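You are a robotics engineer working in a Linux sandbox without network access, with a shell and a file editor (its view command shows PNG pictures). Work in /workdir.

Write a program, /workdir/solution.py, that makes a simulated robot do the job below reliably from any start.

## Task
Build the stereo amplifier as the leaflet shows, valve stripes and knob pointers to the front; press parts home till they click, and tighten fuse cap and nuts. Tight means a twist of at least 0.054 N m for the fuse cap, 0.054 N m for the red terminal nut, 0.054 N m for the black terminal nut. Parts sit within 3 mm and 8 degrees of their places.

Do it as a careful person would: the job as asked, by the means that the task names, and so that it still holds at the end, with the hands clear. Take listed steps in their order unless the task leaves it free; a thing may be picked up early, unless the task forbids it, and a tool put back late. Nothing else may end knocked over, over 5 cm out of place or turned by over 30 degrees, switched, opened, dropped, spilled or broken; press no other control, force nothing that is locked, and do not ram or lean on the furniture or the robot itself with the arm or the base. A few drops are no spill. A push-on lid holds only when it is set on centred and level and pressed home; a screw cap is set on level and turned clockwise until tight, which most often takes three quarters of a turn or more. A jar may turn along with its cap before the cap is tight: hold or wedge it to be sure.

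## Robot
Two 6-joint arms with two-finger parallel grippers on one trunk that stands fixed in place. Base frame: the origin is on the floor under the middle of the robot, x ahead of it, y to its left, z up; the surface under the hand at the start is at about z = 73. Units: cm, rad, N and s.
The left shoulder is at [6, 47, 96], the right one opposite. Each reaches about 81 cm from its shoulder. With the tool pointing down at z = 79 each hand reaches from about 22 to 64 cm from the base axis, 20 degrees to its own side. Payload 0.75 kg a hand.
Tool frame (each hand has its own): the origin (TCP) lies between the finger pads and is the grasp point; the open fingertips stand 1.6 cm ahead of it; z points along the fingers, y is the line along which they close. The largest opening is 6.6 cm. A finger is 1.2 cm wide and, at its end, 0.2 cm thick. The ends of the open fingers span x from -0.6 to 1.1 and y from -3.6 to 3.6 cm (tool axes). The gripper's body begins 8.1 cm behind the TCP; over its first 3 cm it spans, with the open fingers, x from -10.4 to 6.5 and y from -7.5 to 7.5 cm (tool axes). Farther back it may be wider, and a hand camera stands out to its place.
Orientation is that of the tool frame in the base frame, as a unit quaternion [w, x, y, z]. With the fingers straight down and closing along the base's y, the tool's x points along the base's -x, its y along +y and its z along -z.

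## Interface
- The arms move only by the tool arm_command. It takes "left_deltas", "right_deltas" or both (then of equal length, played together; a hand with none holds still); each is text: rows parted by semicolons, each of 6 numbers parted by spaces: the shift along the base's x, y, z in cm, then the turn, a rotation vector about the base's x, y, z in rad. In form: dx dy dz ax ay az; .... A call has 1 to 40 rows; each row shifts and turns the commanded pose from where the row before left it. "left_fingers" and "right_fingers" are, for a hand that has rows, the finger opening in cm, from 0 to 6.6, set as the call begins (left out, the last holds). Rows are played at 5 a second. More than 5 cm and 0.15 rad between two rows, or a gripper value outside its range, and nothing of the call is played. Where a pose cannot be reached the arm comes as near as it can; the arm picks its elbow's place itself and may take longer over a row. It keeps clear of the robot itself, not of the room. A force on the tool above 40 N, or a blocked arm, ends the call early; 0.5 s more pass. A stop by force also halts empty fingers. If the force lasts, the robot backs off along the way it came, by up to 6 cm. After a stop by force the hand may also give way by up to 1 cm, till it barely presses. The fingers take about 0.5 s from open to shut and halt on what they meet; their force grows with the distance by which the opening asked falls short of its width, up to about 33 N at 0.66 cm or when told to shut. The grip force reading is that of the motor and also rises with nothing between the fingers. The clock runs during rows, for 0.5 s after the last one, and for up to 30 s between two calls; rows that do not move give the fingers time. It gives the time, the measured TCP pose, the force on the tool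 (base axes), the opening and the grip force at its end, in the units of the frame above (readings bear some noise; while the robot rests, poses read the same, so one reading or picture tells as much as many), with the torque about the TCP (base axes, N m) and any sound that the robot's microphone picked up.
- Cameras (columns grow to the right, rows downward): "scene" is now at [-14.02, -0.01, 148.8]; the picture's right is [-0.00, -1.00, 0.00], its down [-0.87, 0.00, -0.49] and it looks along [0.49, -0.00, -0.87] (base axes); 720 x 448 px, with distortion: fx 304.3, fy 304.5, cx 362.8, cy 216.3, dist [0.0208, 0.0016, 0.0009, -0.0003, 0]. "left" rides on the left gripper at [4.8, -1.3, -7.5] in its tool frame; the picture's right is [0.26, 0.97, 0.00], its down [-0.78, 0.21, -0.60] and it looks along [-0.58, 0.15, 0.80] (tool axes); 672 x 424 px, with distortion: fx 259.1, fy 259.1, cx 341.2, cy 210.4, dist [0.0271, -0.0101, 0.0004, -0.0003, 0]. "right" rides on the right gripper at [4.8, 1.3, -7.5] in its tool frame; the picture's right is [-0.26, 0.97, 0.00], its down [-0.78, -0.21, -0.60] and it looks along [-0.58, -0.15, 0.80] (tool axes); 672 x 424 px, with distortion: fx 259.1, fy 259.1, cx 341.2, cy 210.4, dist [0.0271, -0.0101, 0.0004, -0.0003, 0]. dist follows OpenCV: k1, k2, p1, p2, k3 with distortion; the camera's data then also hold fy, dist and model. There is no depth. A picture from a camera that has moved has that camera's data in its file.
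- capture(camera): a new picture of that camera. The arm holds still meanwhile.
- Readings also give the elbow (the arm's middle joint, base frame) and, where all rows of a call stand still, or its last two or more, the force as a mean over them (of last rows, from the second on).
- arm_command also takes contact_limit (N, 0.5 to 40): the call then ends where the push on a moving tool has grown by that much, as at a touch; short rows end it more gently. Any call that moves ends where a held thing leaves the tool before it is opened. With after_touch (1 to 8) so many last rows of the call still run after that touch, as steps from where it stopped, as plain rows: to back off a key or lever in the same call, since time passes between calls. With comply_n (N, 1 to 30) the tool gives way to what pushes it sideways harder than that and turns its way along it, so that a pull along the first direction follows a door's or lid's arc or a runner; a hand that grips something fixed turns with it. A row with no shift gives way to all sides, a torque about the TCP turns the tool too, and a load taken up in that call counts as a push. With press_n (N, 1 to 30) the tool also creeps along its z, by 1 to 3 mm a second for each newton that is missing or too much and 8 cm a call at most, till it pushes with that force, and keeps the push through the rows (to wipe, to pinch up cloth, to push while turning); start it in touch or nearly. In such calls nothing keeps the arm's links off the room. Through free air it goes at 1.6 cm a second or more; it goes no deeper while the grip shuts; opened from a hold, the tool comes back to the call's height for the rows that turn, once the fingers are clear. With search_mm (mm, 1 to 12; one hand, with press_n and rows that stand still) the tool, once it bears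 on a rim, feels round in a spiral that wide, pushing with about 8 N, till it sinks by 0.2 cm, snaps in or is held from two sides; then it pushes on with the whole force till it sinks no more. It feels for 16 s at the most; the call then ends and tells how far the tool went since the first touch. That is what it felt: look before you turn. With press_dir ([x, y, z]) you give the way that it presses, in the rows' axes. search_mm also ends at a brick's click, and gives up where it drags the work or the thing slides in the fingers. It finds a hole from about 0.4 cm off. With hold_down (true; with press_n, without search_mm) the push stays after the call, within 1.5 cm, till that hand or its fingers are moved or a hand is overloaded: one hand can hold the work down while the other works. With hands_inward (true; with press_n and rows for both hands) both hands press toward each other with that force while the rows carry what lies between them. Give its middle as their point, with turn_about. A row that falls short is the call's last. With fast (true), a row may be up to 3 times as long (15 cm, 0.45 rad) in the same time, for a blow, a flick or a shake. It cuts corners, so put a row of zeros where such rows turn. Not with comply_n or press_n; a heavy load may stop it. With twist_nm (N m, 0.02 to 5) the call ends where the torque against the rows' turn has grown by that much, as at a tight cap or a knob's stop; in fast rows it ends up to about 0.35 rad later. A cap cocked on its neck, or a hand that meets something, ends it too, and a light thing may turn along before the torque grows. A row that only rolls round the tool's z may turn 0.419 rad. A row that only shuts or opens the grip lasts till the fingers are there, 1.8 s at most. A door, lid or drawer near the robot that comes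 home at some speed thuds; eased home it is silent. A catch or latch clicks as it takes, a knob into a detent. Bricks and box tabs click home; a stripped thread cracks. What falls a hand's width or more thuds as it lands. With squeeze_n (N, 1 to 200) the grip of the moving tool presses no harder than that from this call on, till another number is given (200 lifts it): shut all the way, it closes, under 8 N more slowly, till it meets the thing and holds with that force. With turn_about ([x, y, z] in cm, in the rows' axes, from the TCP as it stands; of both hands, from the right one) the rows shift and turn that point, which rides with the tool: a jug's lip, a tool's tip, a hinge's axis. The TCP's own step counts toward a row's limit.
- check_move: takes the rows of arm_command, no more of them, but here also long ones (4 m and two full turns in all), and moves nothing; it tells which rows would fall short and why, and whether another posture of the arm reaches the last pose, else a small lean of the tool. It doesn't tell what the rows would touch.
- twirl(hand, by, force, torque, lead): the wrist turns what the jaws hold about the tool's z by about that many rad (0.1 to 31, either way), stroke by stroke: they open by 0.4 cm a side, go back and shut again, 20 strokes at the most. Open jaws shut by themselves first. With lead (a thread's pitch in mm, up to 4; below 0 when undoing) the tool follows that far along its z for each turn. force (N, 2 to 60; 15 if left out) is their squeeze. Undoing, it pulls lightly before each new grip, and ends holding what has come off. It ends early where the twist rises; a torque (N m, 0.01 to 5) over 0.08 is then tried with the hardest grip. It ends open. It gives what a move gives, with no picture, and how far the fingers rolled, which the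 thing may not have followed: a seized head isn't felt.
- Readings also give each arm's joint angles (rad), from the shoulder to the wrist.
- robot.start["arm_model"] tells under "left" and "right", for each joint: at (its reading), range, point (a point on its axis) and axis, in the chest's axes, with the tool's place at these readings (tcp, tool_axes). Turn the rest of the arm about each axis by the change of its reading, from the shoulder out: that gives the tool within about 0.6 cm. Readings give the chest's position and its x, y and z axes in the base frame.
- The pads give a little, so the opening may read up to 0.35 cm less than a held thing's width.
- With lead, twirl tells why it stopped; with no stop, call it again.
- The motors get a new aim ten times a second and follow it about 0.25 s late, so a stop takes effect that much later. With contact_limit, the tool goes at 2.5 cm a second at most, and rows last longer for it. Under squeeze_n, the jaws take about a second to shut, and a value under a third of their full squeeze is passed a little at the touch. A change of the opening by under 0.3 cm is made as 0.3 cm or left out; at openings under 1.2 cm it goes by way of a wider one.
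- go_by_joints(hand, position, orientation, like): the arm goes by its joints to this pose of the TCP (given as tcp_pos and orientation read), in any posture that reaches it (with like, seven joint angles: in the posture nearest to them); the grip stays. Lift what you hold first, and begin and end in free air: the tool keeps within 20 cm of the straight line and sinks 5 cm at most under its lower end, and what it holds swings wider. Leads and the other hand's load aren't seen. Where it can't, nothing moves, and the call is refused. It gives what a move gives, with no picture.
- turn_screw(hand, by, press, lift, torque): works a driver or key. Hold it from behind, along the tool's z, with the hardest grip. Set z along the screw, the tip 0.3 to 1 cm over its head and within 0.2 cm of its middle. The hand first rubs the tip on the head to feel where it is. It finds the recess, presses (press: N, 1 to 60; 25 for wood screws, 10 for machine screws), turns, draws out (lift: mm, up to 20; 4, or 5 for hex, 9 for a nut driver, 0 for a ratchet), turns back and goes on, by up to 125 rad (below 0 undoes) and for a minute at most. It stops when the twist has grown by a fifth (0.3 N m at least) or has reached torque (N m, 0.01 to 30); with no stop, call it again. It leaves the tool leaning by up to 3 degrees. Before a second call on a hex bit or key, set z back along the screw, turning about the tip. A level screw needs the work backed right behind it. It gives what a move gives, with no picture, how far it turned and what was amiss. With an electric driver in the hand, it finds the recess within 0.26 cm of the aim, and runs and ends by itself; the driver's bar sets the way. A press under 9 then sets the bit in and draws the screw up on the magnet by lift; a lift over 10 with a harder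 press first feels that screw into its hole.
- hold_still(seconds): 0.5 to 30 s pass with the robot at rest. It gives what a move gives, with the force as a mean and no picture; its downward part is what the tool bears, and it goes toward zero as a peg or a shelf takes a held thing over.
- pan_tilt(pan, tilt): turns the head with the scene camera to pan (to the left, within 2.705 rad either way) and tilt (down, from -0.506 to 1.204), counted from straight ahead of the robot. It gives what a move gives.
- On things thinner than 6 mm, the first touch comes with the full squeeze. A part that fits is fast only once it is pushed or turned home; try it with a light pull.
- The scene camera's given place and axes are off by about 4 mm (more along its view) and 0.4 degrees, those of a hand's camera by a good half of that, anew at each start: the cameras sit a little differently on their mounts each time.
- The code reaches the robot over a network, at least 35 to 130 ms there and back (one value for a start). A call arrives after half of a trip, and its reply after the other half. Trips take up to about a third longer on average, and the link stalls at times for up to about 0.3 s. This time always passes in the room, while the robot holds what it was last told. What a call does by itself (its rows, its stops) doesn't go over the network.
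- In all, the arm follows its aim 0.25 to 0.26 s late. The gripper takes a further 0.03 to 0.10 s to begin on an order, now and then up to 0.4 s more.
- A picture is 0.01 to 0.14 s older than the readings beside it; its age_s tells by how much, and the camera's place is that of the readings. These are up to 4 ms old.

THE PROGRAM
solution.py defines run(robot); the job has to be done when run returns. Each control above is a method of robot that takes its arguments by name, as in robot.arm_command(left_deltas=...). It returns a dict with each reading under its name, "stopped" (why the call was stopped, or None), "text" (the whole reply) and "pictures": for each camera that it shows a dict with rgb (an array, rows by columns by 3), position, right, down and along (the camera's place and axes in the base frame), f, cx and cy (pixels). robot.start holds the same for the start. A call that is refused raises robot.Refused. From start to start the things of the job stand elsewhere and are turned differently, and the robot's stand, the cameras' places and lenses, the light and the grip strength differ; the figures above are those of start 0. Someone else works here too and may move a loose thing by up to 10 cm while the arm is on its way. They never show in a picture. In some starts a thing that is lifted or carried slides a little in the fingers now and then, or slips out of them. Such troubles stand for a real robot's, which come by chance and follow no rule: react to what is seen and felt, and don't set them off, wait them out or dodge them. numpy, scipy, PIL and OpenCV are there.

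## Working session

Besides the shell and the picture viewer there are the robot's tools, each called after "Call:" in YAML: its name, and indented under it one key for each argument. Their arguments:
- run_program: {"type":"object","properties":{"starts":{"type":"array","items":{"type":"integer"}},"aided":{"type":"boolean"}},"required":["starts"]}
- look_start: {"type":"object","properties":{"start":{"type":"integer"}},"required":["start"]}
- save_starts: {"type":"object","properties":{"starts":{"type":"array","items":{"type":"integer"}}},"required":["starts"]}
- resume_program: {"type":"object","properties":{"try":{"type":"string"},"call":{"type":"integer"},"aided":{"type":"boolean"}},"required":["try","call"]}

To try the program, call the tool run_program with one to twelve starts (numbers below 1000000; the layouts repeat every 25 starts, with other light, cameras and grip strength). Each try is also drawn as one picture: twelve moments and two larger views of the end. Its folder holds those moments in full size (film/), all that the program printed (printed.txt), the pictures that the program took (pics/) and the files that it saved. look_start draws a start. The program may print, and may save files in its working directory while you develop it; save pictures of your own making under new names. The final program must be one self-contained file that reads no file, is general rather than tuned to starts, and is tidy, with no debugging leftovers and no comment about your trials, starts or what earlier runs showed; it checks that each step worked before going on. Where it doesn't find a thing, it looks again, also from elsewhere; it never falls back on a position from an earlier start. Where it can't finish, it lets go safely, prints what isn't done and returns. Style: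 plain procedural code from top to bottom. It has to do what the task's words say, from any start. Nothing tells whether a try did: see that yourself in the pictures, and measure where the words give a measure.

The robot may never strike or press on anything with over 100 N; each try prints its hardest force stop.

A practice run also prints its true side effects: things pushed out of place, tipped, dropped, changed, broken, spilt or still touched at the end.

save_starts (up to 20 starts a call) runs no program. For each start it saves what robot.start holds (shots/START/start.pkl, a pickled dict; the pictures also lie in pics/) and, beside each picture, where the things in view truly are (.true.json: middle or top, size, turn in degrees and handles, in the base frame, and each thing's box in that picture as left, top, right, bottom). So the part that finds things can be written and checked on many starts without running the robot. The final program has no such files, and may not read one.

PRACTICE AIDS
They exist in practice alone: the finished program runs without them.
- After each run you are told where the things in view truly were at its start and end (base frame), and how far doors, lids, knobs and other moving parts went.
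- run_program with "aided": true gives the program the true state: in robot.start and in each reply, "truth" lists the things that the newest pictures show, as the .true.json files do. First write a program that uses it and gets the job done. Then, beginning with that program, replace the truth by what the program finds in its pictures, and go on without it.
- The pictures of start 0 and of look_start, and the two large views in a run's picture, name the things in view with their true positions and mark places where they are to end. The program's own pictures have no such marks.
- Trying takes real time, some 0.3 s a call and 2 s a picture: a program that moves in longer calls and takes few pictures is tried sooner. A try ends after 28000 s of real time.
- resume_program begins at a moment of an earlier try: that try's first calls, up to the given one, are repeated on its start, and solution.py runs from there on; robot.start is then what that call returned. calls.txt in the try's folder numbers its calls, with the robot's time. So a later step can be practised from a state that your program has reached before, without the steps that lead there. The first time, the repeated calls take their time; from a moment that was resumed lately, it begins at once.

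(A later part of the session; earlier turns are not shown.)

```bash
cd /workdir && cat src/00_head.py src/10_geometry.py src/20_camera.py src/30_solids.py
```

```text
import itertools
import math

import cv2
import numpy as np
from scipy import ndimage
from scipy.spatial.transform import Rotation
# ---------------------------------------------------------------------------
# Frames and arm kinematics. A pose is a 4 x 4 matrix; lengths are in cm.
# ---------------------------------------------------------------------------

X, Y, Z = np.eye(3)
SIDE = {"left": 1, "right": -1}
OTHER = {"left": "right", "right": "left"}
UPPER_ARM = np.array([5.955, 0.0, 30.0])
FOREARM = 30.0
WRIST_TO_TCP = 20.0
FLANGE_TO_TOOL = np.array([[0.0, 0, 1], [0, 1, 0], [-1, 0, 0]])
JOINT_LOW = np.array([-3.05, -1.81, 0.33, -3.05, 0.2, -3.05])
JOINT_HIGH = np.array([3.05, 1.22, 3.10, 3.05, 2.19, 3.05])


def unit(v):
    return v / (np.linalg.norm(v, axis=-1, keepdims=True) + 1e-12)


def wrap(angle):
    return (angle + np.pi) % (2 * np.pi) - np.pi


def rot(vector):
    return cv2.Rodrigues(np.asarray(vector, float))[0]


def rotvec(matrix):
    return Rotation.from_matrix(matrix[:3, :3]).as_rotvec()


def frame(position=(0, 0, 0), turn=None):
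    pose = np.eye(4)
    pose[:3, 3] = position
    if turn is not None:
        pose[:3, :3] = turn
    return pose


def inverse(pose):
    return frame(-pose[:3, :3].T @ pose[:3, 3], pose[:3, :3].T)


def apply(pose, points):
    return np.asarray(points) @ pose[:3, :3].T + pose[:3, 3]


def shifted(pose, shift):
    return frame(pose[:3, 3] + shift, pose[:3, :3])


def nudged(pose, step):
    """The pose shifted by step[:3] and turned about its own origin by step[3:]."""
    return frame(pose[:3, 3] + step[:3], rot(step[3:]) @ pose[:3, :3])


def difference(goal, pose):
    """The step that nudges pose to goal."""
    return np.r_[goal[:3, 3] - pose[:3, 3], rotvec(goal[:3, :3] @ pose[:3, :3].T)]


def shoulder(hand):
    return np.array([6.0, 47.0 * SIDE[hand], 96.0])


def arm_chain(hand, q):
    """Tool pose, and a point and the direction of each joint's axis."""
    side = SIDE[hand]
    upper = rot(-side * q[0] * Z) @ rot(q[1] * Y)
    lower = upper @ rot((q[2] - np.pi / 2) * Y)
    rolled = lower @ rot(-side * q[3] * X)
    flange = rolled @ rot(q[4] * Y) @ rot(-side * q[5] * X)
    base = shoulder(hand)
    elbow = base + upper @ UPPER_ARM
    wrist = elbow + FOREARM * lower[:, 0]
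    tool = frame(wrist + WRIST_TO_TCP * flange[:, 0], flange @ FLANGE_TO_TOOL)
    points = np.array([base, base, elbow, wrist, wrist, wrist])
    axes = np.array([-side * Z, upper[:, 1], upper[:, 1], -side * lower[:, 0],
                     rolled[:, 1], -side * flange[:, 0]])
    return tool, points, axes


def tool_pose(hand, q):
    return arm_chain(hand, q)[0]


def inverse_kinematics(hand, pose, offsets, margin):
    """Joint angles less their offsets that reach the pose well inside their ranges, or None."""
    side = SIDE[hand]
    wrist = pose[:3, 3] - WRIST_TO_TCP * pose[:3, 2] - shoulder(hand)
    out, reach, upper = math.hypot(*wrist[:2]), math.hypot(*wrist), math.hypot(*UPPER_ARM)
    if not 19.0 < reach < upper + FOREARM - 0.01 or out < 14.0:
        return None
    heading = math.atan2(wrist[1], wrist[0])
    lift = math.atan2(wrist[2], out) + math.acos(
        (upper ** 2 + reach ** 2 - FOREARM ** 2) / (2 * upper * reach))
    dip = math.atan2(upper * math.sin(lift) - wrist[2], out - upper * math.cos(lift))
    lean = math.atan2(UPPER_ARM[2], UPPER_ARM[0]) - lift
    m = (rot(heading * Z) @ rot(dip * Y)).T @ pose[:3, :3] @ FLANGE_TO_TOOL.T
    q = np.array([-side * heading, lean, dip - lean + np.pi / 2, -side * math.atan2(m[1, 0], -m[2, 0]),
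                  math.acos(min(1.0, max(-1.0, m[0, 0]))), -side * math.atan2(m[0, 1], m[0, 2])]) - offsets
    return q if np.all(q > JOINT_LOW + margin) and np.all(q < JOINT_HIGH - margin) else None
# ---------------------------------------------------------------------------
# Cameras. A view is a dict with an undistorted image, its lens and its pose.
# ---------------------------------------------------------------------------

def stated_camera_pose(picture):
    u, _, v = np.linalg.svd(np.column_stack([picture[k] for k in ("right", "down", "along")]))
    return frame(picture["position"], u @ v)


def make_view(picture):
    lens = np.array([[picture["f"], 0, picture["cx"] - 0.5],
                     [0, picture.get("fy", picture["f"]), picture["cy"] - 0.5], [0, 0, 1.0]])
    rgb = np.asarray(picture["rgb"], np.float32)
    size = rgb.shape[1::-1]
    map_x, map_y = cv2.initUndistortRectifyMap(
        lens, np.asarray(picture.get("dist", np.zeros(5)), float), None, lens, size, cv2.CV_32FC1)
    image = cv2.remap(rgb, map_x, map_y, cv2.INTER_CUBIC, borderMode=cv2.BORDER_REPLICATE)
    return {"image": image.clip(0, 255), "f": lens.diagonal()[:2], "centre": lens[:2, 2],
            "size": np.array(size), "pose": stated_camera_pose(picture),
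            "free": np.ones(image.shape[:2], bool)}


def project(view, points):
    """Pixels of points; those behind the camera land far outside the picture."""
    local = (np.asarray(points) - view["pose"][:3, 3]) @ view["pose"][:3, :3]
    depth = local[..., 2:]
    pixels = local[..., :2] / np.maximum(depth, 0.3) * view["f"] + view["centre"]
    return np.where(depth > 0.3, pixels, -1e4)


def rays(view, pixels):
    flat = (np.asarray(pixels, float) - view["centre"]) / view["f"]
    return np.concatenate([flat, np.ones_like(flat[..., :1])], -1) @ view["pose"][:3, :3].T


def on_level(view, pixels, height):
    """Where the lines of sight through pixels meet a level plane."""
    ways, eye = rays(view, pixels), view["pose"][:3, 3]
    return eye + ways * (height - eye[2]) / np.minimum(ways[..., 2:], -1e-3)


def sample(image, pixels):
    """Image values at a list or a grid of pixels."""
    grid = np.asarray(pixels, np.float32)
    if grid.size == 0:
        return np.zeros(grid.shape[:-1] + image.shape[2:], image.dtype)
    values = cv2.remap(image, grid.reshape(len(grid), -1, 2), None, cv2.INTER_LINEAR,
                       borderMode=cv2.BORDER_REPLICATE)
    return values.reshape(grid.shape[:-1] + image.shape[2:])


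def in_sight(view, pixels, border=3):
    """Which pixels lie in the picture and are not behind the robot."""
    inside = np.all((pixels >= border) & (pixels <= view["size"] - 1 - border), -1)
    index = np.rint(pixels).astype(int) * inside[..., None]
    return inside & view["free"][index[..., 1], index[..., 0]]
# ---------------------------------------------------------------------------
# Models made of boxes, cylinders and balls: ray casting, outlines, distances.
# ---------------------------------------------------------------------------

BOX, CYLINDER, BALL = 0, 1, 2
SHINY = (-1, -1, -1)


def solid(form, centre, half, colour, fillet=0.0, weight=1.0):
    """A model of one solid; weight says how far its edges are to be trusted in pictures."""
    return {"form": np.array([form]), "centre": np.array([centre], float), "turn": np.eye(3)[None],
            "half": np.array([half], float), "colour": np.array([colour], float),
            "fillet": np.array([fillet], float), "weight": np.array([weight], float)}


def box(x, y, low, high, depth, width, colour, **more):
    return solid(BOX, (x, y, (low + high) / 2), (depth / 2, width / 2, (high - low) / 2), colour, **more)


def cylinder(x, y, low, high, radius, colour, **more):
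    return solid(CYLINDER, (x, y, (low + high) / 2), (radius, radius, (high - low) / 2), colour, **more)


def ball(height, radius, rise, colour, **more):
    return solid(BALL, (0, 0, height), (radius, radius, rise), colour, **more)


def joined(models):
    return {key: np.concatenate([m[key] for m in models]) for key in models[0]}


def chosen(table, which):
    return {key: value[which] for key, value in table.items()}


def placed(model, pose):
    return dict(model, centre=apply(pose, model["centre"]), turn=pose[:3, :3] @ model["turn"])


def cast(model, eye, ways):
    """For rays from the eye: the first solid hit (-1 for none), how far it is, and its normal."""
    ways = unit(ways)
    offset = model["centre"] - eye
    near = np.sum(offset ** 2, 1) - np.sum(model["half"] ** 2, 1)
    ray, index = np.nonzero(ways @ offset.T > np.where(near > 0, np.sqrt(np.abs(near)), -np.inf))
    form, half = model["form"][index], model["half"][index]
    start = np.einsum("nij,ni->nj", model["turn"], -offset)[index] / half
    way = np.einsum("nij,ni->nj", model["turn"][index], ways[ray]) / half + 1e-12
    curved = np.column_stack([form != BOX, form != BOX, form == BALL])
    a = np.sum(way * way * curved, 1) + 1e-18
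    b = np.sum(start * way * curved, 1)
    square = b * b - a * (np.sum(start * start * curved, 1) - 1)
    root = np.sqrt(np.maximum(square, 0))
    enters = np.column_stack([(-np.sign(way) - start) / way, (-b - root) / a])
    leave = np.minimum(((np.sign(way) - start) / way).min(1), (root - b) / a)
    enter = enters.max(1)
    hits = np.nonzero((enter < leave) & (enter > 0))[0]
    hits = hits[np.argsort(enter[hits])]
    hits = hits[np.unique(ray[hits], return_index=True)[1]]
    face = enters[hits].argmax(1)[:, None]
    spot = start[hits] + way[hits] * enter[hits, None]
    local = spot / half[hits] * np.where(face == 3, curved[hits], face == np.arange(3))
    first, depth, normal = np.full(len(ways), -1), np.full(len(ways), 1e4), np.zeros_like(ways)
    first[ray[hits]], depth[ray[hits]] = index[hits], enter[hits]
    normal[ray[hits]] = unit(np.einsum("nij,nj->ni", model["turn"][index[hits]], local))
    return first, depth, normal


def shaded(model, first, normal):
    """Expected colours at ray hits; negative where the colour can't be foreseen."""
    colour = np.where(first[:, None] < 0, -1.0, model["colour"][first])
    return colour * (0.55 + 0.45 * normal[:, 2:].clip(0, 1))


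def solid_edges(form, half, eye, spacing):
    """Points and tangents along the edges of a solid, in its frame scaled to size 1."""
    def steps(length, least=1):
        count = int(min(max(length / spacing, least), 70))
        return (np.arange(count)[:, None] + 0.5) / count

    pieces = []
    if form == BOX:
        for k in range(3):
            along, u, v = np.roll(np.eye(3), -k, 0)
            line = (2 * steps(2 * half[k]) - 1) * along * 0.92
            if half[k] > 0.05:
                pieces += [(line + i * u + j * v, along) for i in (-1, 1) for j in (-1, 1)]
    else:
        angle = 2 * np.pi * steps(2 * np.pi * half[0], 8)
        ring = np.cos(angle) * X + np.sin(angle) * Y
        around = np.cos(angle) * Y - np.sin(angle) * X
        far = math.hypot(*eye[:2]) if form == CYLINDER else math.hypot(*eye)
        if form == CYLINDER:
            pieces += [(ring + Z, around), (ring - Z, around)]
            if far > 1.01 and half[2] > 0.05:
                line = (2 * steps(2 * half[2]) - 1) * Z * 0.92
                for sign in (-1, 1):
                    bearing = math.atan2(eye[1], eye[0]) + sign * math.acos(1 / far)
                    pieces.append((line + (math.cos(bearing), math.sin(bearing), 0), Z))
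        else:
            facing = pointing(eye).T
            pieces.append((eye / far ** 2 + math.sqrt(abs(1 - far ** -2)) * ring @ facing, around @ facing))
    points = np.vstack([p for p, _ in pieces])
    tangents = np.vstack([np.broadcast_to(t, p.shape) for p, t in pieces])
    keep = (points[:, 2] > -0.99) | (half[2] > 0.02)
    return points[keep], tangents[keep]


def pointing(way):
    """A turn that takes the z axis to the given direction."""
    way = unit(way)
    across = unit(np.cross(Y if abs(way[1]) < 0.9 else X, way))
    return np.column_stack([across, np.cross(way, across), way])


def outline(view, model, others=None, gap=4.0):
    """The edge points of a model that a view shows, with the colours on both their sides."""
    eye = view["pose"][:3, 3]
    away = np.linalg.norm(model["centre"] - eye, axis=1)
    ahead = (model["centre"] - eye) @ view["pose"][:3, 2] + np.linalg.norm(model["half"], axis=1)
    points, tangents, index = [np.zeros((0, 3))], [np.zeros((0, 3))], [np.zeros(0, int)]
    for i in np.nonzero((model["weight"] > 0) & (ahead > 0.5 * away))[0]:
        centre, turn, half = model["centre"][i], model["turn"][i], model["half"][i]
        p, t = solid_edges(model["form"][i], half, (eye - centre) @ turn / half, gap * away[i] / view["f"][0])
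        points.append(centre + (p * half) @ turn.T)
        tangents.append(unit((t * half) @ turn.T))
        index.append(np.full(len(p), i))
    edges = {"point": np.vstack(points), "tangent": np.vstack(tangents), "solid": np.concatenate(index)}
    edges = chosen(edges, in_sight(view, project(view, edges["point"])))
    pixels = project(view, edges["point"])
    edges["normal"] = unit(project(view, edges["point"] + 0.01 * edges["tangent"]) - pixels)[:, ::-1] * (1, -1)
    scene = model if others is None else joined([model, others])
    probes = np.vstack([pixels + k * edges["normal"] for k in (-0.6, 0.6, -2.2, 2.2)])
    first, depth, normal = cast(scene, eye, rays(view, probes))
    colour = shaded(scene, first, normal).reshape(4, -1, 3)
    first, depth, normal = first.reshape(4, -1), depth.reshape(4, -1), normal.reshape(4, -1, 3)
    own = first[:2] == edges["solid"]
    crease = np.sum(normal[0] * normal[1], 1) < 0.5
    reach = np.linalg.norm(edges["point"] - eye, axis=1)
    plain = np.all(colour[:2, :, 0] >= 0, 0)
    edges["contrast"] = (colour[1] - colour[0]) * plain[:, None]
    crowded = np.linalg.norm(colour[2:] - colour[:2], axis=2).max(0) > 12
    edges["weight"] = model["weight"][edges["solid"]] * np.where(crowded, 0.25, 1.0)
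    edges["outer"] = np.any((first[:2] < 0) | (first[:2] >= len(model["form"])), 0)
    edges["inward"] = np.where(own[1], 1.0, -1.0)
    fillet = model["fillet"][edges["solid"]]
    inward = unit(np.cross(edges["tangent"], edges["point"] - eye))
    inward *= np.sign(np.sum(inward * (model["centre"][edges["solid"]] - edges["point"]), 1))[:, None]
    local = np.abs(np.einsum("nij,ni->nj", model["turn"][edges["solid"]], inward))
    cut = np.where(model["form"][edges["solid"]] == BOX, local.sum(1), np.hypot(*local.T[:2]) + local[:, 2]) - 1
    edges["point"] = edges["point"] + inward * (fillet * cut)[:, None]
    shown = ((own[0] != own[1]) | (own[0] & crease & (fillet == 0))) & (depth[:2].min(0) > 0.975 * reach - 0.1)
    return chosen(edges, shown & (~plain | (np.linalg.norm(edges["contrast"], axis=1) > 15)))


def edge_strength(view, edges, offsets):
    """How strongly the picture changes as expected, at offsets across each edge point."""
    normal = edges["normal"][:, None]
    line = project(view, edges["point"])[:, None] + offsets[:, None] * normal
    along = normal[..., ::-1] * (1, -1)
    change = sum(sample(view["image"], line + k * along + 0.7 * normal)
                 - sample(view["image"], line + k * along - 0.7 * normal) for k in (-1, 0, 1)) / 3
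    expected = unit(edges["contrast"])[:, None]
    size = np.linalg.norm(change, axis=2)
    agreeing = np.sum(change * expected, 2).clip(0) ** 2 / (size + 1e-6)
    strength = np.where(np.any(expected != 0, 2), agreeing, size)
    return strength * in_sight(view, line, 2)


def find_edges(view, edges, span):
    """Adds to each edge point the pixel where the picture has that edge; drops the faint ones."""
    offsets = np.linspace(-span, span, 2 * int(min(2 * span, 16)) + 1)
    strength = edge_strength(view, edges, offsets)
    inner = strength[:, 1:-1]
    peaks = inner * (inner >= strength[:, :-2]) * (inner > strength[:, 2:])
    peaks *= (strength[:, :-2] > 0) & (strength[:, 2:] > 0)
    best = np.argmax(peaks * (1 - 0.6 * (offsets[1:-1] / span) ** 2), 1)
    rows = np.arange(len(best))
    before, peak, after = strength[rows, best], peaks[rows, best], strength[rows, best + 2]
    fine = (0.5 * (after - before) / np.maximum(2 * peak - before - after, 1e-6)).clip(-0.5, 0.5)
    shift = offsets[best + 1] + fine * (offsets[1] - offsets[0])
    found = dict(edges, pixel=project(view, edges["point"]) + shift[:, None] * edges["normal"],
                 weight=edges["weight"] * peak ** 2 / (peak ** 2 + 15 ** 2))
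    return chosen(found, peak > 5)


def edge_errors(view, edges):
    """Misses across the found edges in pixels, and how moving each point would close them."""
    turn, eye = view["pose"][:3, :3], view["pose"][:3, 3]
    local = (edges["point"] - eye) @ turn
    across = edges["normal"] * view["f"] / local[:, 2:]
    slope = np.column_stack([across, -np.sum(across * local[:, :2], 1) / local[:, 2]]) @ turn.T
    return np.sum((edges["pixel"] - project(view, edges["point"])) * edges["normal"], 1), slope


def trust(miss, scale):
    return 1 / (1 + (miss / scale) ** 2) ** 2
```

```bash
cd /workdir && cat src/40_bench.py src/50_arms.py src/55_locate.py dev/L.py dev/x.py solution.py
```

```text
# ---------------------------------------------------------------------------
# The chassis and what stands fixed around it, in the chassis' frame: the origin
# is on its top plate under the middle valve socket, and its front faces -x.
# ---------------------------------------------------------------------------

PANEL, WHITE, BLACK, HOLE = (150, 165, 155), (245, 240, 230), (62, 62, 66), (15, 12, 10)
RED, BRASS, BROWN, WOOD = (200, 65, 65), (225, 185, 70), (115, 75, 65), (235, 185, 135)
MAT, TABLE, STEEL = (105, 145, 180), (195, 198, 192), (215, 212, 210)
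MAT_LEVEL, TABLE_LEVEL = -5.2, -6.2
MAT_X, MAT_Y = (-18.56, 14.15), (-43.78, 43.78)
TABLE_HEIGHT = 73.0


def chassis_model():
    solids = [box(0.8, 0, MAT_LEVEL, 0, 19.9, 33.94, PANEL, fillet=0.25, weight=0.1),
              box(6.9, 0, 0, 6.2, 6.0, 6.8, BLACK, weight=0),
              cylinder(-6.4, 0, 0, 1.05, 0.94, BLACK),
              cylinder(-6.4, 0, 1.05, 1.75, 0.57, BRASS),
              cylinder(-6.4, 0, 1.75, 1.76, 0.35, HOLE),
              cylinder(-4.2, -15, 0, 0.75, 1.0, STEEL, weight=0.5),
              cylinder(-4.2, -15, 0.75, 0.76, 0.5, (100, 110, 100))]
    for y in (-10.5, 0, 10.5):
        solids += [cylinder(0, y, 0, 1.45, 1.69, WHITE), box(-2.15, y, 0, 0.01, 0.92, 0.43, WHITE)]
        solids += [cylinder(0.88 * np.cos(a), y + 0.88 * np.sin(a), 1.45, 1.46, 0.13, BLACK, weight=0.5)
                   for a in (np.arange(8) + 0.5) * np.pi / 4]
    for side in (-1, 1):
        solids += [cylinder(-2.6, 5.3 * side, 0.05, 0.92, 1.18, WHITE),
                   cylinder(-2.6, 5.3 * side, 0, 0.05, 1.52, WHITE, weight=0.5),
                   box(-4.55, 5.3 * side, 0, 0.01, 0.92, 0.43, WHITE),
                   cylinder(-5.93, 9.8 * side, 0.2, 1.56, 0.24, BRASS, weight=0.1),
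                   cylinder(-6.0, 9.8 * side, 0, 0.15, 0.55, STEEL, weight=0),
                   cylinder(7, 7 * side, 0, 1.15, 1.79, (190, 188, 185), weight=0.3),
                   cylinder(7, 7 * side, 1.15, 1.16, 1.51, (110, 120, 110), weight=0.3),
                   box(7, 13.3 * side, 0, 1.15, 5.15, 5.15, BROWN)]
        solids += [cylinder(7, 13.3 * side + y, 1.15, 1.16, 0.36, BRASS, weight=0.5) for y in (-1.5, 1.5)]
        solids += [cylinder(x, 16.3 * side, 0, 0.05, 0.25, WHITE, weight=0.1) for x in (-8.5, 10.1)]
    for x, colour in ((-6.4, BLACK), (-1.8, RED)):
        solids += [cylinder(x, 15, 0, 0.7, 0.89, colour), cylinder(x, 15, 0.7, 1.75, 0.23, BRASS, weight=0.5)]
    return joined(solids)


def bench_model():
    middle, depth, width = np.mean(MAT_X), np.ptp(MAT_X), np.ptp(MAT_Y)
    solids = [chassis_model(),
              box(middle, 0, MAT_LEVEL - 0.02, MAT_LEVEL, depth, width, MAT),
              box(middle, 0, TABLE_LEVEL, MAT_LEVEL - 0.02, depth, width, (170, 150, 120), weight=0),
              box(15, 0, TABLE_LEVEL - 3, TABLE_LEVEL, 80, 122, TABLE, weight=0),
              box(7.3, 31.47, MAT_LEVEL, -3.65, 5.0, 20.94, WOOD),
              box(7.3, -31.48, MAT_LEVEL, -4.04, 4.0, 21.96, WOOD)]
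    solids += [box(-1.3, 37.5 * side, MAT_LEVEL, -4.0, 5.4, 5.4, WOOD, weight=0) for side in (-1, 1)]
    return joined(solids)
# ---------------------------------------------------------------------------
# Driving the arms. The joints trail their aims by their friction, and their
# readings are off by amounts that are estimated from pictures of the bench.
# ---------------------------------------------------------------------------

WORLD = {}
ARMS = {}
FRICTION_LAG = np.array([3, 19, 7, 6, 6, 3]) * 1e-3
# Joint offsets, camera mount (shift, turn) and arm base (shift, turn).
ERROR_SPREAD = np.repeat([0.015, 0.06, 0.2, 0.004, 0.6, 0.004], 3)
STILL = "0 0 0 0 0 0"


def read_joints(reply, hand):
    """Joint angles, sharpened by the finer readings of the tool and the elbow."""
    q = np.delete(np.array(reply[hand + "_joint angles"], float), 2)
    tool, points, axes = arm_chain(hand, q)
    elbow = np.cross(axes, points[2] - points) * (np.arange(6) < 2)[:, None]
    slopes = np.vstack([np.cross(axes, tool[:3, 3] - points).T, elbow.T, 10 * np.eye(6)])
    misses = np.r_[reply[hand + "_tcp_pos"] - tool[:3, 3], reply[hand + "_elbow"] - points[2], np.zeros(6)]
    return q + np.linalg.lstsq(slopes, misses, rcond=None)[0]


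def note_readings(reply):
    for hand, arm in ARMS.items():
        arm.update(q=read_joints(reply, hand), opening=reply[hand + "_opening"],
                   force=np.array(reply[hand + "_force"], float))


def set_up_arms(robot):
    WORLD.clear()
    WORLD.update(robot=robot, parts=[])
    for hand in SIDE:
        q = read_joints(robot.start, hand)
        mount = inverse(tool_pose(hand, q)) @ stated_camera_pose(robot.start["pictures"][hand])
        ARMS[hand] = {"aim": q, "lag": np.array([-FRICTION_LAG, FRICTION_LAG]), "stated mount": mount,
                      "errors": np.zeros(18), "doubt": np.diag(ERROR_SPREAD ** 2), "sightings": [],
                      "load": None}
    note_readings(robot.start)


def base_error(hand):
    errors = ARMS[hand]["errors"]
    return frame(shoulder(hand) + errors[12:15], rot(errors[15:])) @ frame(-shoulder(hand))


def true_tool(hand, q=None):
    """Where the tool truly is at the given, or else the present, joint readings."""
    arm = ARMS[hand]
    return base_error(hand) @ tool_pose(hand, (arm["q"] if q is None else q) + arm["errors"][:6])


def camera_mount(hand):
    return nudged(ARMS[hand]["stated mount"], ARMS[hand]["errors"][6:12])


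def joints_for(hand, pose, margin=0.1):
    """The joint readings at which the tool truly has the pose, or None."""
    return inverse_kinematics(hand, inverse(base_error(hand)) @ pose, ARMS[hand]["errors"][:6], margin)


def play(hand, aims, fingers=None, pace=1.0, **options):
    """Sends the arm's aim through the given joint angles, one row or more for each."""
    arm = ARMS[hand]
    rows, pose = [], tool_pose(hand, arm["aim"])
    for aim in aims:
        step = difference(tool_pose(hand, aim), pose)
        count = 1 + int(max(np.linalg.norm(step[:3]) / 4, np.linalg.norm(step[3:]) / 0.13,
                            np.abs(aim - arm["aim"]).max() / 0.2) / pace)
        while True:
            poses = [pose] + [tool_pose(hand, q) for q in np.linspace(arm["aim"], aim, count + 1)[1:]]
            steps = np.array([difference(b, a) for a, b in zip(poses, poses[1:])])
            if np.all(np.linalg.norm(steps.reshape(-1, 2, 3), axis=2) < (4.8, 0.14)):
                break
            count += 1
        rows += [" ".join("%.5f" % value for value in step) for step in steps]
        arm["aim"], pose = aim, poses[-1]
    if fingers is not None:
        options[hand + "_fingers"] = float(fingers)
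    for first in range(0, len(rows), 40):
        reply = WORLD["robot"].arm_command(**{hand + "_deltas": "; ".join(rows[first:first + 40])}, **options)
        note_readings(reply)
        if reply["stopped"] or "out of reach" in reply["text"]:
            arm["aim"] = arm["q"]
            break
    return reply


def drive(hand, path, **options):
    """Moves through joint readings, with each aim set ahead by the lag that friction causes."""
    arm = ARMS[hand]
    start, joint = arm["q"], np.arange(6)
    aims, before, lead = [], start, arm["aim"] - start
    for q in path:
        moving, forward = np.abs(q - before) > 4e-4, (q > before).astype(int)
        lead = np.where(moving, arm["lag"][forward, joint], lead)
        aims.append(q + lead)
        before = q
    reply = play(hand, aims, **options)
    if not reply["stopped"]:
        surprise = (arm["aim"] - arm["q"] - lead).clip(-0.015, 0.015) * moving
        far = np.abs(path[-1] - start).max() > 0.05
        arm["lag"][forward, joint] += 0.7 * surprise
        arm["lag"][1 - forward, joint] += (0.55 if far else 0.2) * surprise
        width = (arm["lag"][1] - arm["lag"][0]).clip(0.5 * FRICTION_LAG, 4 * FRICTION_LAG)
        arm["lag"] = arm["lag"].mean(0) + np.outer([-0.5, 0.5], width)
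    return reply
# ---------------------------------------------------------------------------
# Finding where a camera is from the bench's edges, and calibrating the arms.
# ---------------------------------------------------------------------------

VIEW_DOUBT = np.diag(np.repeat([0.03, 0.0008], 3) ** 2)


def hues(rgb):
    """Brightness and two colour ratios, on scales where a change of light is a shift."""
    red, green, blue = np.moveaxis(np.log(np.maximum(rgb, 0) + 12), -1, 0)
    return np.stack([0.2 * (red + green + blue), 2 * (red - blue), 2 * (2 * green - red - blue)], -1)


def pixel_grid(view, step):
    pixels = np.mgrid[4:view["size"][0]:step, 4:view["size"][1]:step].reshape(2, -1).T.astype(float)
    return pixels[in_sight(view, pixels)]


def best_likeness(view, points, colours, moves):
    """Of several rigid moves of coloured points, the one after which the picture looks most like them."""
    picture = hues(cv2.GaussianBlur(view["image"], (0, 0), 1.5))
    expected = hues(colours)
    scores = []
    for move in moves:
        pixels = project(view, apply(move, points))
        shown = in_sight(view, pixels)
        if shown.mean() < 0.3:
            scores.append(-1)
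            continue
        a, b = sample(picture, pixels[shown]), expected[shown]
        a, b = a - a.mean(0), b - b.mean(0)
        scores.append(np.sum(a * b) / np.sqrt(np.sum(a * a) * np.sum(b * b) + 1e-9))
    return moves[int(np.argmax(scores))]


def roughly_align(view, model, pivot):
    """Turns a view about a pivot until its colours agree with the model."""
    eye, ways = view["pose"][:3, 3], unit(rays(view, pixel_grid(view, 9)))
    first, depth, normal = cast(model, eye, ways)
    colours = shaded(model, first, normal)
    known = (colours[:, 0] >= 0) & (depth < 45)
    points, move = (eye + ways * depth[:, None])[known], np.eye(4)
    for step, count in ((0.045, 4), (0.015, 2)):
        turns = np.array(list(itertools.product(range(-count, count + 1), repeat=3))) * step
        move = best_likeness(view, points, colours[known],
                             [frame(pivot, rot(turn)) @ frame(-pivot) @ move for turn in turns])
    view["pose"] = inverse(move) @ view["pose"]


def align(view, model, others, spans, doubt):
    """Moves a view until the model's edges lie on the picture's. Gives what the picture told."""
    guess, firmness = view["pose"], np.linalg.inv(doubt)
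    for span in spans:
        expected = outline(view, model, others, 6 if span > 3 else 4)
        edges = find_edges(view, expected, span)
        for share in (0.7, 0.5, 0.3, 0.25):
            miss, slope = edge_errors(view, edges)
            slopes = -np.hstack([slope, np.cross(edges["point"] - view["pose"][:3, 3], slope)])
            weight = edges["weight"] * trust(miss, share * span + 0.3) * 2 / span
            told = {"pose": view["pose"], "firmness": slopes.T @ (slopes * weight[:, None]),
                    "pull": slopes.T @ (weight * miss)}
            view["pose"] = nudged(view["pose"], np.linalg.solve(
                told["firmness"] + firmness, told["pull"] - firmness @ difference(view["pose"], guess)))
    told["match"] = np.sum(edges["weight"] * trust(miss, 1.0)) / (expected["weight"].sum() + 10)
    return told


def camera_slopes(hand, q):
    """A hand camera's pose, and how it changes with each of the arm's errors."""
    base = base_error(hand)
    tool, points, axes = arm_chain(hand, q + ARMS[hand]["errors"][:6])
    camera = base @ tool @ camera_mount(hand)
    eye, turn, none = camera[:3, 3], tool[:3, :3], np.zeros((3, 3))
    shifts = [np.cross(axes, eye - apply(base, points)).T, turn, none, np.eye(3),
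              np.cross(np.eye(3), eye - shoulder(hand)).T]
    return camera, np.block([shifts, [axes.T, none, turn, none, np.eye(3)]])


def estimate_errors(hand):
    """Fits the arm's errors to all the camera poses that pictures of the bench have told."""
    arm = ARMS[hand]
    for _ in range(3 if len(arm["sightings"]) < 12 else 1):
        firmness = np.diag(ERROR_SPREAD ** -2)
        pull = -firmness @ arm["errors"]
        for told in arm["sightings"]:
            camera, slopes = camera_slopes(hand, told["q"])
            soften = slopes.T @ np.linalg.inv(np.eye(6) + told["firmness"] @ VIEW_DOUBT)
            firmness += soften @ told["firmness"] @ slopes
            pull += soften @ (told["pull"] + told["firmness"] @ difference(told["pose"], camera))
        arm["doubt"] = np.linalg.inv(firmness)
        arm["errors"] = arm["errors"] + arm["doubt"] @ pull


def take_view(hand):
    """A picture from a hand, placed by the bench's edges; it also refines the arm's calibration."""
    arm = ARMS[hand]
    view = make_view(WORLD["robot"].capture(camera=hand)["pictures"][hand])
    guess, slopes = camera_slopes(hand, arm["q"])
    doubt = slopes @ arm["doubt"] @ slopes.T + VIEW_DOUBT
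    blur = view["f"][0] * math.sqrt(np.trace(doubt[3:, 3:]) + np.trace(doubt[:3, :3]) / 400)
    view.update(pose=guess, hand=hand, q=arm["q"])
    view["free"] = clear_of_fingers(view, hand)
    if blur > 15:
        roughly_align(view, WORLD["fixtures"], true_tool(hand)[:3, 3])
    spans = [span for span in (14, 9, 6, 4) if span < 3 * blur] + [2.5]
    told = align(view, WORLD["fixtures"], parts_model(), spans, doubt * (4 if blur > 2 else 1))
    view["match"] = told["match"]
    if told["match"] > 0.45:
        arm["sightings"].append(dict(told, q=arm["q"]))
        estimate_errors(hand)
    else:
        view["pose"] = guess
    return view


def find_bench():
    """Finds the chassis, and with it the mat and the racks, with the head's camera."""
    model = bench_model()
    eye = np.array([-40.0, 0, 70])
    ways = unit(np.mgrid[-17:18:1.2, -48:48:1.2, MAT_LEVEL:0:10].reshape(3, -1).T - eye)
    first, depth, normal = cast(model, eye, ways)
    points, colours = eye + ways * depth[:, None], shaded(model, first, normal)
    for pan, tilt in ((0, 0.9), (0.3, 0.8), (-0.3, 0.8)):
        WORLD["robot"].pan_tilt(pan=pan, tilt=tilt)
        view = make_view(WORLD["robot"].capture(camera="scene")["pictures"]["scene"])
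        bench = frame((46, 0, TABLE_HEIGHT - TABLE_LEVEL))
        for step, count in ((2.5, 9), (1.0, 2), (0.4, 2)):
            span = range(-count, count + 1)
            moves = [nudged(bench, step * np.array([i, j, 0, 0, 0, 0.03 * k]))
                     for i in span for j in span for k in range(-2, 3)]
            bench = best_likeness(view, points, colours, moves)
        stated = view["pose"]
        told = align(view, placed(model, bench), None, (4, 3, 2), np.diag(np.repeat([1.0, 0.01], 3) ** 2))
        if told["match"] > 0.3:
            bench = stated @ inverse(view["pose"]) @ bench
            WORLD["bench"] = frame((*bench[:2, 3], TABLE_HEIGHT - TABLE_LEVEL), rot(rotvec(bench) * Z))
            WORLD["fixtures"] = placed(model, WORLD["bench"])
            return told["match"]
    return False
import glob,pickle,sys,os,time
for _f in sorted(glob.glob('/workdir/src/[0-8]*.py')): exec(compile(open(_f).read(),_f,'exec'))
np.set_printoptions(precision=3,suppress=True,linewidth=170)
def rpose(r,h):
    q=r[h+'_orientation']
    return frame(r[h+'_tcp_pos'],Rotation.from_quat([q[1],q[2],q[3],q[0]]).as_matrix())
def rq(r,h): return np.delete(r[h+'_joint angles'],2)
def cpose(c):
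    u,_,v=np.linalg.svd(np.column_stack([c['right'],c['down'],c['along']])); return frame(c['position'],u@v)
def grid(im,x0,y0,sc,step=50):
    im=cv2.resize(im,None,fx=sc,fy=sc,interpolation=cv2.INTER_CUBIC)
    for x in range(0,800,step):
        u=int((x-x0+.5)*sc); cv2.line(im,(u,0),(u,8),(0,255,255),1); cv2.putText(im,str(x),(u+2,18),0,.4,(0,255,255))
        for y in range(0,500,step): cv2.drawMarker(im,(u,int((y-y0+.5)*sc)),(0,255,255),0,4)
    for y in range(0,500,step):
        v=int((y-y0+.5)*sc); cv2.putText(im,str(y),(2,v+4),0,.4,(0,255,255))
    return im
def fq(r,h):
    q0=rq(r,h);q=q0.copy()
    T,P,A=arm_chain(h,q);J=np.c_[np.cross(A,T[:3,3]-P),A].T;Je=(np.cross(A,P[2]-P)*(np.arange(6)<2)[:,None]).T
    w=1/np.repeat([.004,.0006,.0005,.0005,.004],3)
    b=np.r_[difference(rpose(r,h),T),np.zeros(6),r[h+'_elbow']-P[2]];M=np.vstack([J,np.eye(6),Je])
    d=np.linalg.lstsq(M*w[:,None],b*w,rcond=None)[0]
    return q+d
exec(open('/workdir/dev/old.py').read())
def readlog(d):
    d=glob.glob(f'/workdir/runs/{d}')[0];out=[]
    with open(d+'/log.pkl','rb') as f:
        while True:
            try: out.append(pickle.load(f))
            except Exception: return out
def pic(e):
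    p=list(e[3]['pictures'].values())[0];return dict(p,rgb=cv2.imdecode(p['rgb'],1))
import os
os.environ['OMP_NUM_THREADS']='1';os.environ['OPENBLAS_NUM_THREADS']='1'
import L
from L import *
cv2.setNumThreads(1)
DOWN=np.diag([-1.,1,-1])
def rv(*a): return rot(np.radians(a))
class Rec:
    """records every call; pictures are kept as PNG bytes"""
    def __init__(s,robot):
        s.robot=robot; s.start=robot.start; s.Refused=robot.Refused; s.n=0; s.f=open('log.pkl','wb'); s.put('start',{},robot.start); s.truth=robot.start.get('truth')
    def put(s,name,k,r):
        r=dict(r); r['pictures']={c:dict(p,rgb=cv2.imencode('.png',p['rgb'],[16,1])[1]) for c,p in r.get('pictures',{}).items()}
        pickle.dump((s.n,name,k,r),s.f); s.f.flush()
    def note(s,name,data): pickle.dump((s.n,name,data,{}),s.f); s.f.flush()
    def __getattr__(s,name):
        def f(**k):
            r=getattr(s.robot,name)(**k); s.n+=1; s.put(name,k,r); s.last=r
            if r.get('truth'): s.truth=r['truth']
            x=[l for l in r['text'].split('\n') if not l.startswith(('left_','right_','t:','chest','head','left joints','right joints','taken'))]
            if x: print(f'   [{s.n}]',x)
            return r
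        return f
import sys; sys.path.insert(0,'/workdir/dev')
from x import *
import ch
def cf(v,h): ch.fingers(v,h); return v['free']
L.clear_of_fingers=cf; L.parts_model=lambda:None
def run(robot):
    R=Rec(robot); set_up_arms(R)
    rng=np.random.default_rng(1)
    home={h:frame([28,42*sg,106],DOWN) for h,sg in SIDE.items()}
    def go(h,T,**k):
        q=joints_for(h,T)
        if q is None: print('no',T[:3,3]); return False
        drive(h,[q,q],**k); return True
    for h in SIDE: go(h,home[h])
    print(find_bench(),WORLD['bench'][:3,3],rotvec(WORLD['bench']),time.process_time()); c=WORLD['bench'][:3,3]
    for h,sg in SIDE.items():
        for p,yaw,tilt in (((-3,10,15),-40,0),((-3,8,12),-80,-15),((-6,12,12),-130,0),((0,12,12),20,10),((-3,14,11),-50,-30),((-3,12,13),-90,20),((0,30,15),0,0),((-3,38,13),40,10),((-8,30,12),-100,0),((6,28,16),-160,0),((-8,20,8),-30,-30)):
            if go(h,frame(c+np.multiply(p,[1,sg,1]),rv(0,0,yaw*sg)@rv(0,tilt,0)@DOWN)):
                g=camera_slopes(h,ARMS[h]['q'])[0];v=take_view(h)
                print(h,R.n,'%.2f'%v['match'],(difference(v['pose'],g)*np.repeat([10,57.3],3)).round(2))
        print(ARMS[h]['errors'])
        for k in range(8):
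            T=frame(c+[rng.uniform(-6,3),sg*rng.uniform(8,16),9],rv(0,0,sg*rng.uniform(-90,0))@rv(0,rng.uniform(-40,-10),0)@DOWN)
            if not go(h,shifted(T,[0,0,4])): continue
            o=[]
            for i in range(7):
                G=shifted(T,[0,0,[.8,.4,.2,0,0,0,0][i]*(k%2)])
                drive(h,[joints_for(h,G)],pace=.4);o.append('%4.1f %4.1f %4.1f'%tuple(difference(true_tool(h),G)[:3]*10))
            print(' | '.join(o))
        print(ARMS[h]['lag']*1e3)
        go(h,home[h])
    R.note('arms',{h:dict(a) for h,a in ARMS.items()})
    go('right',frame([42,-15,108],rv(0,0,80)@rv(0,-70,0)@DOWN))
    for o in (6.6,1.5):
      for yaw in (100,55,10,-35,-80,-125,-170)[::1 if o>2 else -1]:
        if go('left',frame([45,6,98],rv(0,0,yaw)@DOWN),fingers=o): R.capture(camera='right')
```

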